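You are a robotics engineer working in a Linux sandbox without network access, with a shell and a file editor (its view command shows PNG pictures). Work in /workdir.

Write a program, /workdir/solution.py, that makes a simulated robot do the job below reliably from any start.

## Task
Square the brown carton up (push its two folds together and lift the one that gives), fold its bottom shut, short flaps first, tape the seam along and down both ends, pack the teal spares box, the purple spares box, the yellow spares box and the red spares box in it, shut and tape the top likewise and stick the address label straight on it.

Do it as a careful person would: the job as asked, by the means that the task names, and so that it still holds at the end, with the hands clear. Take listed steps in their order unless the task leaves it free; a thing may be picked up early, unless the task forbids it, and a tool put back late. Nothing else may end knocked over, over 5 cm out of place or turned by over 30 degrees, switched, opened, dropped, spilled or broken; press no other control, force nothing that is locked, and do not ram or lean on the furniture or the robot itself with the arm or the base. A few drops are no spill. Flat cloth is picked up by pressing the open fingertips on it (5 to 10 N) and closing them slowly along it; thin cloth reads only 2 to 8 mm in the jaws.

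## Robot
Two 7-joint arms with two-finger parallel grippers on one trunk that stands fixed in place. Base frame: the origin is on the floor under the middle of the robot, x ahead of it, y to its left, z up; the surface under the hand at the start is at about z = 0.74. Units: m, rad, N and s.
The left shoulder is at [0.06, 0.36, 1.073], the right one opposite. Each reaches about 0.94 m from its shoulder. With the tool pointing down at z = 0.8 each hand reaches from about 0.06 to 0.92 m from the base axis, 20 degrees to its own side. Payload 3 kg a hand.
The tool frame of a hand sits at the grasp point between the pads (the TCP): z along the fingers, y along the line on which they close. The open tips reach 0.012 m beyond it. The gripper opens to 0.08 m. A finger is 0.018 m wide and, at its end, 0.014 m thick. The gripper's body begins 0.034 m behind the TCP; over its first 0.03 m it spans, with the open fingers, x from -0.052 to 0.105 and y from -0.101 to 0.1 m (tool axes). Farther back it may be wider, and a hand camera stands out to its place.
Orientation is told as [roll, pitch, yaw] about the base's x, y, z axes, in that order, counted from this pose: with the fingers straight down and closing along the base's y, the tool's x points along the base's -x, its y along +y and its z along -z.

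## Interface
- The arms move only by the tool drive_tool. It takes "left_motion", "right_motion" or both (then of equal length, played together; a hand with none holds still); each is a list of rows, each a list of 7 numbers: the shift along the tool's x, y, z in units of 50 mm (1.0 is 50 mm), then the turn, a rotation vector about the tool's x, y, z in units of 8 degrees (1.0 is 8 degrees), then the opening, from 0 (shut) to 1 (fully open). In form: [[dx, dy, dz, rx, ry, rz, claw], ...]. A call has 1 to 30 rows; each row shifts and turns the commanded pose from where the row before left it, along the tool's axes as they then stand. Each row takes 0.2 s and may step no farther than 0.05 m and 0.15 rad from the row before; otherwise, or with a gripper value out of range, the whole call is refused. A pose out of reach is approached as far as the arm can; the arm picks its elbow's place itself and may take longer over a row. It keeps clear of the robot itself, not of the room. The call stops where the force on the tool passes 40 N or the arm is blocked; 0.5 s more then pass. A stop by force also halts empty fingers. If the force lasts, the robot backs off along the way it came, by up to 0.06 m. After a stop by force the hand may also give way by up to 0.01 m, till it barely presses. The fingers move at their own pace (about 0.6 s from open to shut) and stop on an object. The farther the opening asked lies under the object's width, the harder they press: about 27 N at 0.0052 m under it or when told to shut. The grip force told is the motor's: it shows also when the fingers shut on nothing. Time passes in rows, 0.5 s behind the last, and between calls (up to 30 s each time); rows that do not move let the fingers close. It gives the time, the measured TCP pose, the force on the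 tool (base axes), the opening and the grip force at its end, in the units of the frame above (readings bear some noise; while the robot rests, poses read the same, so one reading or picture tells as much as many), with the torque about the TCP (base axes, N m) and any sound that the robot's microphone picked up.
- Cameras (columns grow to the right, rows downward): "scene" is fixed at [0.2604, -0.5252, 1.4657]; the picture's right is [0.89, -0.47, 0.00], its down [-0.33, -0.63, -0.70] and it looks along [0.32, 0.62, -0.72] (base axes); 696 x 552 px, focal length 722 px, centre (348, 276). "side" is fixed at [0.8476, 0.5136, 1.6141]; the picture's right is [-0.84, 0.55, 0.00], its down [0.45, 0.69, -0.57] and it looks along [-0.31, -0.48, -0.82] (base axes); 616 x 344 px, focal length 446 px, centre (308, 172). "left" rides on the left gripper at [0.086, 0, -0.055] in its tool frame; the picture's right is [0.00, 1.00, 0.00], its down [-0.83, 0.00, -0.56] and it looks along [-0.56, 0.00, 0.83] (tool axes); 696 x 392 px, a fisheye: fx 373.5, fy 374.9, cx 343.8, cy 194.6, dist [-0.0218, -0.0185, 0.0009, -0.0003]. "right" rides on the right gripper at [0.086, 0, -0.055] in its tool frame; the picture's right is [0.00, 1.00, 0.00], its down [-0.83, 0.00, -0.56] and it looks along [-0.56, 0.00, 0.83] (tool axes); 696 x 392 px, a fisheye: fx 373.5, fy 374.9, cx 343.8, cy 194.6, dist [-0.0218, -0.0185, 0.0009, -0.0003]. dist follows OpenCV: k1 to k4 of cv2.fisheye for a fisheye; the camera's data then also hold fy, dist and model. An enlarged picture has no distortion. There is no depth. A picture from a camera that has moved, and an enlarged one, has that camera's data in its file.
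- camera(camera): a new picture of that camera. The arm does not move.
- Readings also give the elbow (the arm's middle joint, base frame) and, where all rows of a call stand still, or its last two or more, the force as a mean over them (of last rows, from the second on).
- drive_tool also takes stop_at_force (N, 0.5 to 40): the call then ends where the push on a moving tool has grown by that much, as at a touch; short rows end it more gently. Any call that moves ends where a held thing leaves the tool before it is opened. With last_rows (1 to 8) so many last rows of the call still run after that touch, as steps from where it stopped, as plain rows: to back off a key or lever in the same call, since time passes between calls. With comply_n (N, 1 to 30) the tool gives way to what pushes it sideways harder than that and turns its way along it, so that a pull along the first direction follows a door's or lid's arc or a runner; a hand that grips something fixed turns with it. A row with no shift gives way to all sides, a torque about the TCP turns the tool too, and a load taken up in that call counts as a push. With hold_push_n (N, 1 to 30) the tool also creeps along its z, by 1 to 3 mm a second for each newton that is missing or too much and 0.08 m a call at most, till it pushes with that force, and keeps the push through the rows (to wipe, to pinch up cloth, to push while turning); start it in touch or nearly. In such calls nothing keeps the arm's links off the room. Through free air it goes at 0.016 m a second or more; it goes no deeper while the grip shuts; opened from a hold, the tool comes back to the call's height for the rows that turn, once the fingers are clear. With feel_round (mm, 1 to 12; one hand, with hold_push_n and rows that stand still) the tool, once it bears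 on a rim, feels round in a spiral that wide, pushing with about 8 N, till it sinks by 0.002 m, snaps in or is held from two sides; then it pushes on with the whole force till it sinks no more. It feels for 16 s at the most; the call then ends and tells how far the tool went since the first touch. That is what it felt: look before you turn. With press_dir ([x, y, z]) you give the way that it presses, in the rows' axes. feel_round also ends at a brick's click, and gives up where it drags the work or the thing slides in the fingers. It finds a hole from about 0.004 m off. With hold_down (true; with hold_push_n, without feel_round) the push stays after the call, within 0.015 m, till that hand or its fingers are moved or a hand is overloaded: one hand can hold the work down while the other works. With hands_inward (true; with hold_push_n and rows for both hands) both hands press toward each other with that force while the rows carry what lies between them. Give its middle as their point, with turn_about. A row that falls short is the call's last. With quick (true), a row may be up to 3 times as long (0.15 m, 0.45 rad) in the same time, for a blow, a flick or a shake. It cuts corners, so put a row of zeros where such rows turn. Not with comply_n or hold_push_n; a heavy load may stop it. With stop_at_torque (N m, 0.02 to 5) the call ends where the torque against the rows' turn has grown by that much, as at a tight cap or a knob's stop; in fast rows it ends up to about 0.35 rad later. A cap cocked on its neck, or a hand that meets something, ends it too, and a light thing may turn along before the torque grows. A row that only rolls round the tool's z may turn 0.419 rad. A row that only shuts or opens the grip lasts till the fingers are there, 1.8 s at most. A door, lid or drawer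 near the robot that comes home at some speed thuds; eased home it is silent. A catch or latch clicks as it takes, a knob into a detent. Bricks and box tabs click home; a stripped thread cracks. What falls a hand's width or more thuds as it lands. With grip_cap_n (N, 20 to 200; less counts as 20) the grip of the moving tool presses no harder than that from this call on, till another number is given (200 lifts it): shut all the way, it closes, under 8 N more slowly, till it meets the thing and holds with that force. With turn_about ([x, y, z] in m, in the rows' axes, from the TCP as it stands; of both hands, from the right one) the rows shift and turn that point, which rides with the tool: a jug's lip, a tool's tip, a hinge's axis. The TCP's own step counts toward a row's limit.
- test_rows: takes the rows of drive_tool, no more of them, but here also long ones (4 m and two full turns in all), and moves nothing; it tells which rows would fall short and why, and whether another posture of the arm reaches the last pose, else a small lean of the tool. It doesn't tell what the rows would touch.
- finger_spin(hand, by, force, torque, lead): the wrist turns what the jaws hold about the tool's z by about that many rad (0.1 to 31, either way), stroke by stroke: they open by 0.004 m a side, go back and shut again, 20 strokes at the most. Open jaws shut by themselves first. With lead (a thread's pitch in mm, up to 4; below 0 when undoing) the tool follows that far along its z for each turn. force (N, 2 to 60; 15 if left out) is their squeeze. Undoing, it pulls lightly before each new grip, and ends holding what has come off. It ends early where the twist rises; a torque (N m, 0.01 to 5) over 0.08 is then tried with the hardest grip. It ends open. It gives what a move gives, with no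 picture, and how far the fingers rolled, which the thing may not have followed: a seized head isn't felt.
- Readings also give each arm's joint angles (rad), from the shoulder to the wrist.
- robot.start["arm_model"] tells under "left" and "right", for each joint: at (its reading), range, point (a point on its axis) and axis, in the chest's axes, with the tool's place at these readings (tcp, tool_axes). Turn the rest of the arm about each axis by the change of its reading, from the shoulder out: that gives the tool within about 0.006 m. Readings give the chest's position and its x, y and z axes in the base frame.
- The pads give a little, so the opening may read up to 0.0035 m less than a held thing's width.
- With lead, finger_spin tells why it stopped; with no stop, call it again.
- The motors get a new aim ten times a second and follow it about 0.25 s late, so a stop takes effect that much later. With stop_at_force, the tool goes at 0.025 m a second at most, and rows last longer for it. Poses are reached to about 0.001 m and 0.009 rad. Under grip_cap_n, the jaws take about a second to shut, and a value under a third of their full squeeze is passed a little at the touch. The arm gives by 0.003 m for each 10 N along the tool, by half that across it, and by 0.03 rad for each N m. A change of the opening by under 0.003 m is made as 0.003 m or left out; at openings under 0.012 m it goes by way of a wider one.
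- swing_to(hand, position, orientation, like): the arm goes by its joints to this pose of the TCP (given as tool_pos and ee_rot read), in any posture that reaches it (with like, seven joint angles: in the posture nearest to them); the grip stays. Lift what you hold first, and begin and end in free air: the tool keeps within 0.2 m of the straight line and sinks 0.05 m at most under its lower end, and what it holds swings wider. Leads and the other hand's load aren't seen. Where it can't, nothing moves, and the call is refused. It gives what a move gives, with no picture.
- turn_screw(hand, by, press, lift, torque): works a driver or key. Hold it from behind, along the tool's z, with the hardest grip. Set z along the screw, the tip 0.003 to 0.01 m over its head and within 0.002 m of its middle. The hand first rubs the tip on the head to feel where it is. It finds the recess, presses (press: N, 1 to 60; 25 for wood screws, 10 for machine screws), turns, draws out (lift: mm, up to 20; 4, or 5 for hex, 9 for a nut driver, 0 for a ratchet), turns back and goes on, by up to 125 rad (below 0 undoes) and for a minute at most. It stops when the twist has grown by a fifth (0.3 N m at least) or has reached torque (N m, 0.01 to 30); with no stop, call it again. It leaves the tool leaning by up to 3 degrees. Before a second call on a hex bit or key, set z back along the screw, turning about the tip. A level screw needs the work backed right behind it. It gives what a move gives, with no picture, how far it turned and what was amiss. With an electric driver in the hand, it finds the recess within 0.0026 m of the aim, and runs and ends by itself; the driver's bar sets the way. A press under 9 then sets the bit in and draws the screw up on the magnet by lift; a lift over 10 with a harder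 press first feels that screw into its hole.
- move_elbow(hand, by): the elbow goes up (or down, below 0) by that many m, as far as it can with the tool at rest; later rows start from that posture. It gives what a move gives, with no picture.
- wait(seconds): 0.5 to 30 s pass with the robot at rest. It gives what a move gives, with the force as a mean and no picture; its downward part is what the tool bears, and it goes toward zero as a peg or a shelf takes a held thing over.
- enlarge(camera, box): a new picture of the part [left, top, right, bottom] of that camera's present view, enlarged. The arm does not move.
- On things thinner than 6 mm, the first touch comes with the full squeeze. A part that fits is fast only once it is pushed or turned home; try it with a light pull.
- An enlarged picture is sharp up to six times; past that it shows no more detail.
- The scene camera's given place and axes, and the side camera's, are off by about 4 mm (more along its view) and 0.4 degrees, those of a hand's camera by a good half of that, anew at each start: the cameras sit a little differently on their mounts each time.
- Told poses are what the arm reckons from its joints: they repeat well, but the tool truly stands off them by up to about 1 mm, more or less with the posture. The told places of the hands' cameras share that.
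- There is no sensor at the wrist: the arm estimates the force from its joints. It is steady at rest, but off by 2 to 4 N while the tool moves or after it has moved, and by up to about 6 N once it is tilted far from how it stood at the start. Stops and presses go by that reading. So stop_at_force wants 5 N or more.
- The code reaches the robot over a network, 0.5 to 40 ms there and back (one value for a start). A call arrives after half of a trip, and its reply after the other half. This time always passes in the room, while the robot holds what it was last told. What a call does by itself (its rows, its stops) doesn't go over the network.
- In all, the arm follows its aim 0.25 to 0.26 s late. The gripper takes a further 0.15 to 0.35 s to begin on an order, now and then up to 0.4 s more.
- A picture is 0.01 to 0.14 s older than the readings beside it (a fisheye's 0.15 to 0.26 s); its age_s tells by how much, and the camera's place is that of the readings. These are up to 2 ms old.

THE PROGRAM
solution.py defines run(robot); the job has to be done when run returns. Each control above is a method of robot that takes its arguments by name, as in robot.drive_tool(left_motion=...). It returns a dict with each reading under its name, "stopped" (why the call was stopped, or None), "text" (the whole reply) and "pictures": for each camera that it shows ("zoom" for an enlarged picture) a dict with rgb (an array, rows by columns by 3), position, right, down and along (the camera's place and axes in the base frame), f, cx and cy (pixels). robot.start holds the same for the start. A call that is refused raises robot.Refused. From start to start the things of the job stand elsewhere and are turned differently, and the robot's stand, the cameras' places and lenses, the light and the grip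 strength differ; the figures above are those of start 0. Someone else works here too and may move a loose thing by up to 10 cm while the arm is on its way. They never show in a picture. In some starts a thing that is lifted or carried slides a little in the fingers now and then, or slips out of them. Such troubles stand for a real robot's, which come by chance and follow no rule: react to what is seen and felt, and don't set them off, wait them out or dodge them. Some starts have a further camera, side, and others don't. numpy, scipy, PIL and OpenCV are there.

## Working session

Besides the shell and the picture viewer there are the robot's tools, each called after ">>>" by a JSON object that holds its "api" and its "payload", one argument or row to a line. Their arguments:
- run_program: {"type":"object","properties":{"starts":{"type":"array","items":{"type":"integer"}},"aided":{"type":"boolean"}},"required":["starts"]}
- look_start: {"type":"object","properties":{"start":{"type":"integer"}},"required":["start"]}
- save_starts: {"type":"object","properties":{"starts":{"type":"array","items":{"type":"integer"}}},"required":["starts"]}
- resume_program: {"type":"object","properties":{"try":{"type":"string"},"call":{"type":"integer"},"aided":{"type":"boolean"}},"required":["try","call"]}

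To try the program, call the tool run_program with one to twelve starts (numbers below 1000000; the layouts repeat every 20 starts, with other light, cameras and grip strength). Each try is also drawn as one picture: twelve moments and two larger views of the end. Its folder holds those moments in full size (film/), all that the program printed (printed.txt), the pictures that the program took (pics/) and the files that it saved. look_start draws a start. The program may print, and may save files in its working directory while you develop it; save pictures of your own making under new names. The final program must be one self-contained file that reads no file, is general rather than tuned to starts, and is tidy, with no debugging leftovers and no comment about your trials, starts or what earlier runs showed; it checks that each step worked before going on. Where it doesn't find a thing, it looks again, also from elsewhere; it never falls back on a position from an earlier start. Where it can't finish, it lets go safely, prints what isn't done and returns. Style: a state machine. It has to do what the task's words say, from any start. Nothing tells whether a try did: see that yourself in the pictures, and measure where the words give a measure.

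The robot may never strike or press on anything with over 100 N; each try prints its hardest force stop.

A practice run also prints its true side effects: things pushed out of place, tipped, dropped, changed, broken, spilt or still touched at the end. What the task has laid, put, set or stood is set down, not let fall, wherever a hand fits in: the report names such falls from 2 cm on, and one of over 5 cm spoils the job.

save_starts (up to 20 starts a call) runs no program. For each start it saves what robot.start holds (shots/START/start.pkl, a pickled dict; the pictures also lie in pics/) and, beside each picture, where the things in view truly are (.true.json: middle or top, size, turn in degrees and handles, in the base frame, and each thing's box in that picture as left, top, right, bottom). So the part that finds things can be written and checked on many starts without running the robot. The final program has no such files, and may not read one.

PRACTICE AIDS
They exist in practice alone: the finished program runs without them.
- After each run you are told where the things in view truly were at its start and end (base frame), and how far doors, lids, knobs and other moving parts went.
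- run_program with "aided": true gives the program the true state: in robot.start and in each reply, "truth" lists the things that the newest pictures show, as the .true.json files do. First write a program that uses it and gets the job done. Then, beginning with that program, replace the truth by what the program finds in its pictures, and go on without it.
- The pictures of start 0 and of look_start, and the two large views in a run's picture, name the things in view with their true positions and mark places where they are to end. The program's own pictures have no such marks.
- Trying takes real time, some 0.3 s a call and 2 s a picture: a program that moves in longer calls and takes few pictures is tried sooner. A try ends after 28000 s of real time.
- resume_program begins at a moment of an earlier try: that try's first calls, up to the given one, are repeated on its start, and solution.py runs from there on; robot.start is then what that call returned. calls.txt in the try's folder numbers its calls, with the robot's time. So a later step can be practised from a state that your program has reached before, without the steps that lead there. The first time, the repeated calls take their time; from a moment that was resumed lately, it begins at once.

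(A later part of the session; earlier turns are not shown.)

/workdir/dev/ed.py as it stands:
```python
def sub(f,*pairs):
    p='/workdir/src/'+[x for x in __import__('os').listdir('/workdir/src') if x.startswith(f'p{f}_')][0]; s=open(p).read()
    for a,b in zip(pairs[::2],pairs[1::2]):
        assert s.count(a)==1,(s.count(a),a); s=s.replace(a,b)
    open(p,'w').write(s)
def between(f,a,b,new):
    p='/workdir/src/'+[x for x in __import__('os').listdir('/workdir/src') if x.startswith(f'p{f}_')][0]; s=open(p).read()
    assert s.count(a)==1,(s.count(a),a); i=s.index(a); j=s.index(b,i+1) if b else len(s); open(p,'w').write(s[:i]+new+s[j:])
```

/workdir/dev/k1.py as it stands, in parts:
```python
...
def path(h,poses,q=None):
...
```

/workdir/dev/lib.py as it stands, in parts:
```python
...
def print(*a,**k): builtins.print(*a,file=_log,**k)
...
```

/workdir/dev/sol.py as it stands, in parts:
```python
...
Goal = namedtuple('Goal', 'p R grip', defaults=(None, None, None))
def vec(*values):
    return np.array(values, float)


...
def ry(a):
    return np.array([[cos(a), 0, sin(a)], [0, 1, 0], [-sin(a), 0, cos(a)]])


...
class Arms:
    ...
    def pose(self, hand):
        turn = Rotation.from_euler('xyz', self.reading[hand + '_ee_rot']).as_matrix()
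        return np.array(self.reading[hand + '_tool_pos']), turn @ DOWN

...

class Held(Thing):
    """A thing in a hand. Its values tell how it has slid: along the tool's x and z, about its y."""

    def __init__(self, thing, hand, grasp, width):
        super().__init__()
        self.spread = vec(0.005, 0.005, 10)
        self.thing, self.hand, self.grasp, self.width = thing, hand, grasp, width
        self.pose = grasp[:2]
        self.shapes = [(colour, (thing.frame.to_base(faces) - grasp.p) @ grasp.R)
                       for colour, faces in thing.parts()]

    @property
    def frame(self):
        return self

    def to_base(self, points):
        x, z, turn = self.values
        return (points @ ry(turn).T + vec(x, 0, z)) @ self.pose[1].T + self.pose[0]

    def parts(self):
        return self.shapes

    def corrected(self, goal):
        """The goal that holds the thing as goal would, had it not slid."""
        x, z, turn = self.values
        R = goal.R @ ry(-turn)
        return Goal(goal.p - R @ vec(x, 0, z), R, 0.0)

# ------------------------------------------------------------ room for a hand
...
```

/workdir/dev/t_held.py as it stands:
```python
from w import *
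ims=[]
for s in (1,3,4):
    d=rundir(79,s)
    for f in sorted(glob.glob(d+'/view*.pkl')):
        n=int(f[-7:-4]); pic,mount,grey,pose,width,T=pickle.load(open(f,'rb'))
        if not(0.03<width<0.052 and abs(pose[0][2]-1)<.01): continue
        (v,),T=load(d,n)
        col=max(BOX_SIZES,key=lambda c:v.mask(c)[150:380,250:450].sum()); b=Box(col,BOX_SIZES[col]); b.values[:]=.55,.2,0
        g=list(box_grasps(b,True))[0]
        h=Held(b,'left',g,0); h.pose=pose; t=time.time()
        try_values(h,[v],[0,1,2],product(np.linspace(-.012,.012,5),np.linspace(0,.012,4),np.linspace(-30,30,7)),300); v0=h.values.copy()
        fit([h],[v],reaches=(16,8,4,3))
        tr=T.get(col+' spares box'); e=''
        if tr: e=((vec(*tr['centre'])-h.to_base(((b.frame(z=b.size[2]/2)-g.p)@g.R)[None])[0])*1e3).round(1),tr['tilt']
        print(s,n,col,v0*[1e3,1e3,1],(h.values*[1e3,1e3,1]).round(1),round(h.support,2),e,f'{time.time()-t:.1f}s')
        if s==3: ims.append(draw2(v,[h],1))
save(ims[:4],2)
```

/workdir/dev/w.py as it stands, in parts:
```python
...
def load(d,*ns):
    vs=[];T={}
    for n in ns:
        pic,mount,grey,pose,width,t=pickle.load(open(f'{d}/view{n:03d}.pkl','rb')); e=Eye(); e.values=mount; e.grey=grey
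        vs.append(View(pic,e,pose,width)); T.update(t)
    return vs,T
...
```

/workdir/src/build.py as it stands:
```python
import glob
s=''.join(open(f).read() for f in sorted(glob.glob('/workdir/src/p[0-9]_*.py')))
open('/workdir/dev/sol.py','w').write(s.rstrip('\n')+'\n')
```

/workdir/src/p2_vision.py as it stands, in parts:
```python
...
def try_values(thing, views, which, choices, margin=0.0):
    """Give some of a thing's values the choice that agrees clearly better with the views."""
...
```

View /workdir/v/m.png

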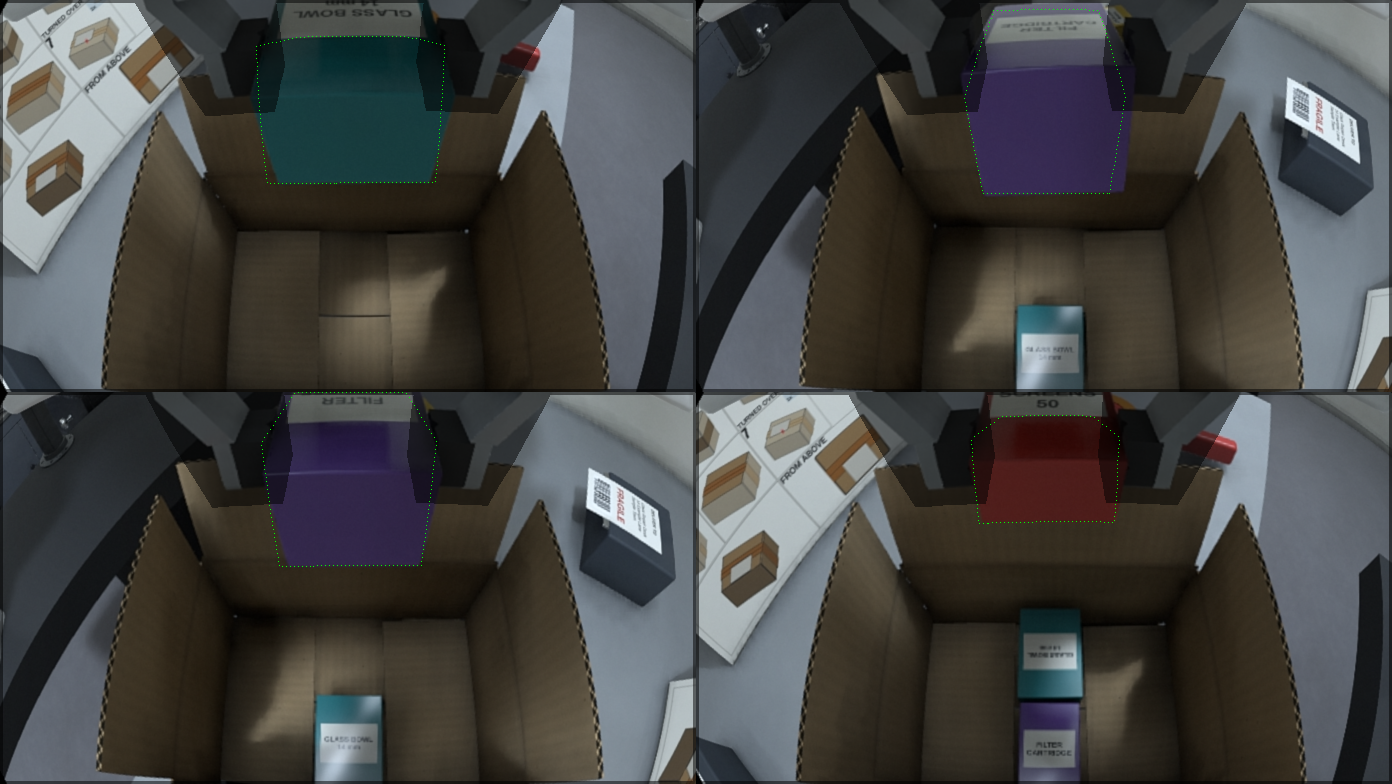

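```bash
cd /workdir && python3 - <<'E'
s=open('dev/t_held.py').read()
a=s.index("        try_values("); b=s.index("        tr=T.get")
s=s[:a]+'''        res=[]
        for st in ((0,0,0),(0,.008,15),(0,.008,-15)):
            h.values[:]=st; fit([h],[v],reaches=(24,12,6,3)); res.append((h.support,h.values.copy()))
        v0=np.array([[*x[1]*[1e3,1e3,1],x[0]*100] for x in res]).round().astype(int).tolist(); h.support,h.values=max(res,key=lambda x:x[0])
'''+s[b:].replace("v0*[1e3,1e3,1]","v0")
open('dev/t_held.py','w').write(s)
E
cd dev; python3 t_held.py
```

```text
1 224 teal [[-1, 2, 0, 100], [-2, 2, 0, 97], [0, 2, -3, 85]] [-1.3  1.7 -0.2] 1.0 (array([-0.7,  1. ,  1.1]), 0) 0.0s
1 250 purple [[-3, 2, -2, 51], [-4, 3, 0, 67], [-1, 1, -2, 60]] [-4.4  3.1 -0.2] 0.67 (array([ 0.9, -2.1,  2.7]), 0) 0.0s
1 275 red [[-1, -2, 0, 100], [-1, -2, 0, 97], [7, 1, -27, 94]] [-0.7 -1.9  0.1] 1.0 (array([-0.1,  0.3, -0.9]), 0) 0.0s
1 301 yellow [[-1, 1, -2, 74], [-2, -4, -1, 17], [-1, 1, -2, 79]] [-0.5  0.6 -1.9] 0.79 (array([ 0.4, -1. ,  0.1]), 0) 0.0s
3 248 teal [[-3, 3, 1, 57], [-4, 5, 0, 66], [-1, 5, -5, 66]] [-4.2  5.  -0.1] 0.66 (array([-2.8,  2. ,  4.7]), 0) 0.0s
3 274 purple [[-9, 17, 10, 54], [2, 12, -4, 42], [-10, 18, 10, 53]] [-9.2 17.3  9.6] 0.54 (array([ 3.1, -9. , 12. ]), 19) 0.0s
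3 306 purple [[-2, 4, -2, 48], [-7, 9, 0, 66], [-1, 6, -6, 49]] [-7.2  9.1 -0. ] 0.66 (array([ 2.4, -6.8, 10.7]), 1) 0.0s
3 331 red [[-1, 1, -1, 73], [-1, 1, -1, 72], [5, 8, -32, 78]] [  5.1   8.1 -31.6] 0.78 (array([ 0.9, -4. , -5.1]), 0) 0.0s
3 357 yellow [[-1, 3, -1, 51], [1, 2, -2, 64], [-1, 3, -1, 51]] [ 0.9  1.9 -2.5] 0.64 (array([-0.5, -1.9,  0.9]), 1) 0.0s
4 237 teal [[0, 1, -2, 34], [-4, 4, 1, 67], [1, 3, -8, 53]] [-4.3  4.3  1. ] 0.67 (array([-1.8,  2.8,  4.8]), 0) 0.0s
4 262 purple [[-1, 1, -1, 67], [-3, 2, 1, 67], [0, 0, -2, 67]] [-2.5  2.   1.1] 0.67 (array([ 0.8, -2.2,  2.8]), 0) 0.0s
4 287 red [[0, 2, -1, 60], [-1, 3, -1, 80], [-1, 3, -2, 78]] [-1.   2.9 -1.1] 0.8 (array([-0.9,  0.8, -0.8]), 4) 0.0s
4 313 yellow [[0, 1, 2, 84], [1, 1, 2, 83], [1, 1, 2, 83]] [0.4 1.  1.7] 0.84 (array([ 0.1, -0.5, -1.2]), 6) 0.0s
```

```bash
cd /workdir && python3 - <<'E'
import sys; sys.path.insert(0,'dev')
from ed import *
between(3,"class Held(Thing):",None,'''class Held(Thing):
    """A thing in a hand. Its values tell how it has slid along the tool's axes and about its y."""

    def __init__(self, thing, hand, grasp, width):
        super().__init__()
        self.values, self.prior = np.zeros((2, 4))
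        self.spread = vec(0.005, 0.0015, 0.005, 10)
        self.thing, self.hand, self.grasp, self.width = thing, hand, grasp, width
        self.pose = grasp[:2]
        self.shapes = [(colour, (thing.frame.to_base(faces) - grasp.p) @ grasp.R)
                       for colour, faces in thing.parts()]

    @property
    def frame(self):
        return self

    def to_base(self, points):
        return (points @ ry(self.values[3]).T + self.values[:3]) @ self.pose[1].T + self.pose[0]

    def parts(self):
        return self.shapes

    def corrected(self, goal):
        """The goal that holds the thing as goal would, had it not slid."""
        R = goal.R @ ry(-self.values[3])
        return Goal(goal.p - R @ (self.values[:3] * (1, 0, 1)), R, 0.0)

''')
s=open('dev/t_held.py').read()
s=s.replace("((0,0,0),(0,.008,15),(0,.008,-15))","((0,0,0,0),(0,0,.008,15),(0,0,.008,-15))").replace("[1e3,1e3,1]","[1e3,1e3,1e3,1]")
open('dev/t_held.py','w').write(s)
E
python3 src/build.py; cd dev; python3 t_held.py
```

```text
1 224 teal [[-1, 0, 2, 0, 100], [-1, 0, 2, 0, 100], [-1, 0, 2, -1, 100]] [-1.2 -0.4  1.6 -0.2] 1.0 (array([-0.2,  1.2,  0.9]), 0) 0.0s
1 250 purple [[-3, -1, 1, 1, 100], [-3, -1, 1, 1, 100], [-3, -1, 1, 0, 100]] [-3.2 -0.8  1.   0.5] 1.0 (array([-0.4, -1.3,  0.8]), 0) 0.0s
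1 275 red [[-1, 0, -2, 0, 100], [-1, 0, -2, 0, 100], [7, 0, 1, -27, 88]] [-0.8 -0.2 -1.8  0.3] 1.0 (array([ 0.1,  0.5, -0.8]), 0) 0.0s
1 301 yellow [[-1, -1, 0, -1, 100], [-1, -1, 0, 0, 100], [-1, -1, 0, 0, 100]] [-0.8 -0.6  0.3 -0.7] 1.0 (array([-0.2, -1.3,  0.1]), 0) 0.0s
3 248 teal [[-3, -1, 3, 1, 100], [-3, -1, 3, 1, 100], [-3, -1, 3, 0, 100]] [-3.2 -0.7  3.2  0.6] 1.0 (array([-1.7,  1.4,  3.1]), 0) 0.0s
3 274 purple [[-5, -2, 9, 14, 78], [-5, -2, 9, 14, 77], [-5, -2, 9, 14, 77]] [-5.  -1.9  8.8 13.8] 0.78 (array([-0.9, -5.5,  4.1]), 19) 0.0s
3 306 purple [[-4, -1, 6, 0, 100], [-4, -1, -3, 0, 59], [-4, -1, 5, 0, 100]] [-4.4 -1.   5.6 -0.1] 1.0 (array([ 0.4, -5.2,  6.8]), 1) 0.0s
3 331 red [[0, -1, 0, 0, 100], [0, -1, 0, 0, 100], [3, -1, 9, -30, 72]] [-0.2 -0.7  0.4 -0.3] 1.0 (array([-0.2, -0.3,  0.5]), 0) 0.0s
3 357 yellow [[-1, -1, 3, -1, 100], [-1, -1, 3, 0, 100], [-1, -1, 3, 0, 100]] [-0.7 -0.9  2.7 -0.7] 1.0 (array([-0.8, -3.3,  2.4]), 1) 0.0s
4 237 teal [[-1, -1, 1, 0, 100], [-1, -1, 1, 0, 100], [-1, -1, 1, -1, 100]] [-1.5 -1.   0.8  0.5] 1.0 (array([0.1, 1.2, 0.9]), 0) 0.0s
4 262 purple [[-1, -1, 1, 0, 100], [-1, -1, 1, 0, 100], [-1, -1, 1, 0, 100]] [-1.2 -0.7  1.1  0.1] 1.0 (array([-0.1, -1.7,  1.3]), 0) 0.0s
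4 287 red [[1, -1, 0, 2, 100], [1, -1, 0, 2, 100], [1, -1, 0, 2, 100]] [ 0.8 -1.   0.3  1.7] 1.0 (array([ 0.9, -0.5, -2.6]), 4) 0.0s
4 313 yellow [[-1, 0, 2, 4, 98], [-1, 0, 2, 4, 98], [-1, 0, 2, 4, 98]] [-1.  -0.5  1.6  4. ] 0.98 (array([ 0. , -1.4,  0. ]), 6) 0.0s
```

```bash
cd /workdir && python3 - <<'E'
import json,glob,collections
D=collections.defaultdict(list)
for k in range(20):
    T={}
    for f in glob.glob(f'/workdir/shots/{k}/pics/*.true.json'):
        d=json.load(open(f))
        for t in (d if isinstance(d,list) else d['things']): T[t['name']]=t
    for n in ('teal spares box','purple spares box','yellow spares box','red spares box','brown carton','red tape gun','address label'):
        if n in T: D[n].append(tuple(int(round(x*1000)) for x in T[n]['size']))
for n,v in D.items(): print(n,collections.Counter(v))
E
grep -h "check_hold\|pick_up" runs/079_start{1,3,4}/trace.txt | grep " L\[" | grep -o " w0.0[345][0-9]* g[0-9.]*" | uniq | tr '\n' ';'
```

```text
teal spares box Counter({(50, 75, 40): 20})
purple spares box Counter({(46, 70, 42): 20})
yellow spares box Counter({(48, 48, 32): 20})
red spares box Counter({(40, 65, 25): 20})
brown carton Counter({(220, 101, 4): 20})
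address label Counter({(76, 114, 0): 20})
red tape gun Counter({(307, 125, 58): 4})
```

```bash
cd /workdir/dev; sed -i 's/ims.append(draw2(v,\[h\],1))/ims.append(draw(v,[h],2.5)[:560,450:1300])/' t_held.py; python3 t_held.py >/dev/null
```

```text
(no output)
```

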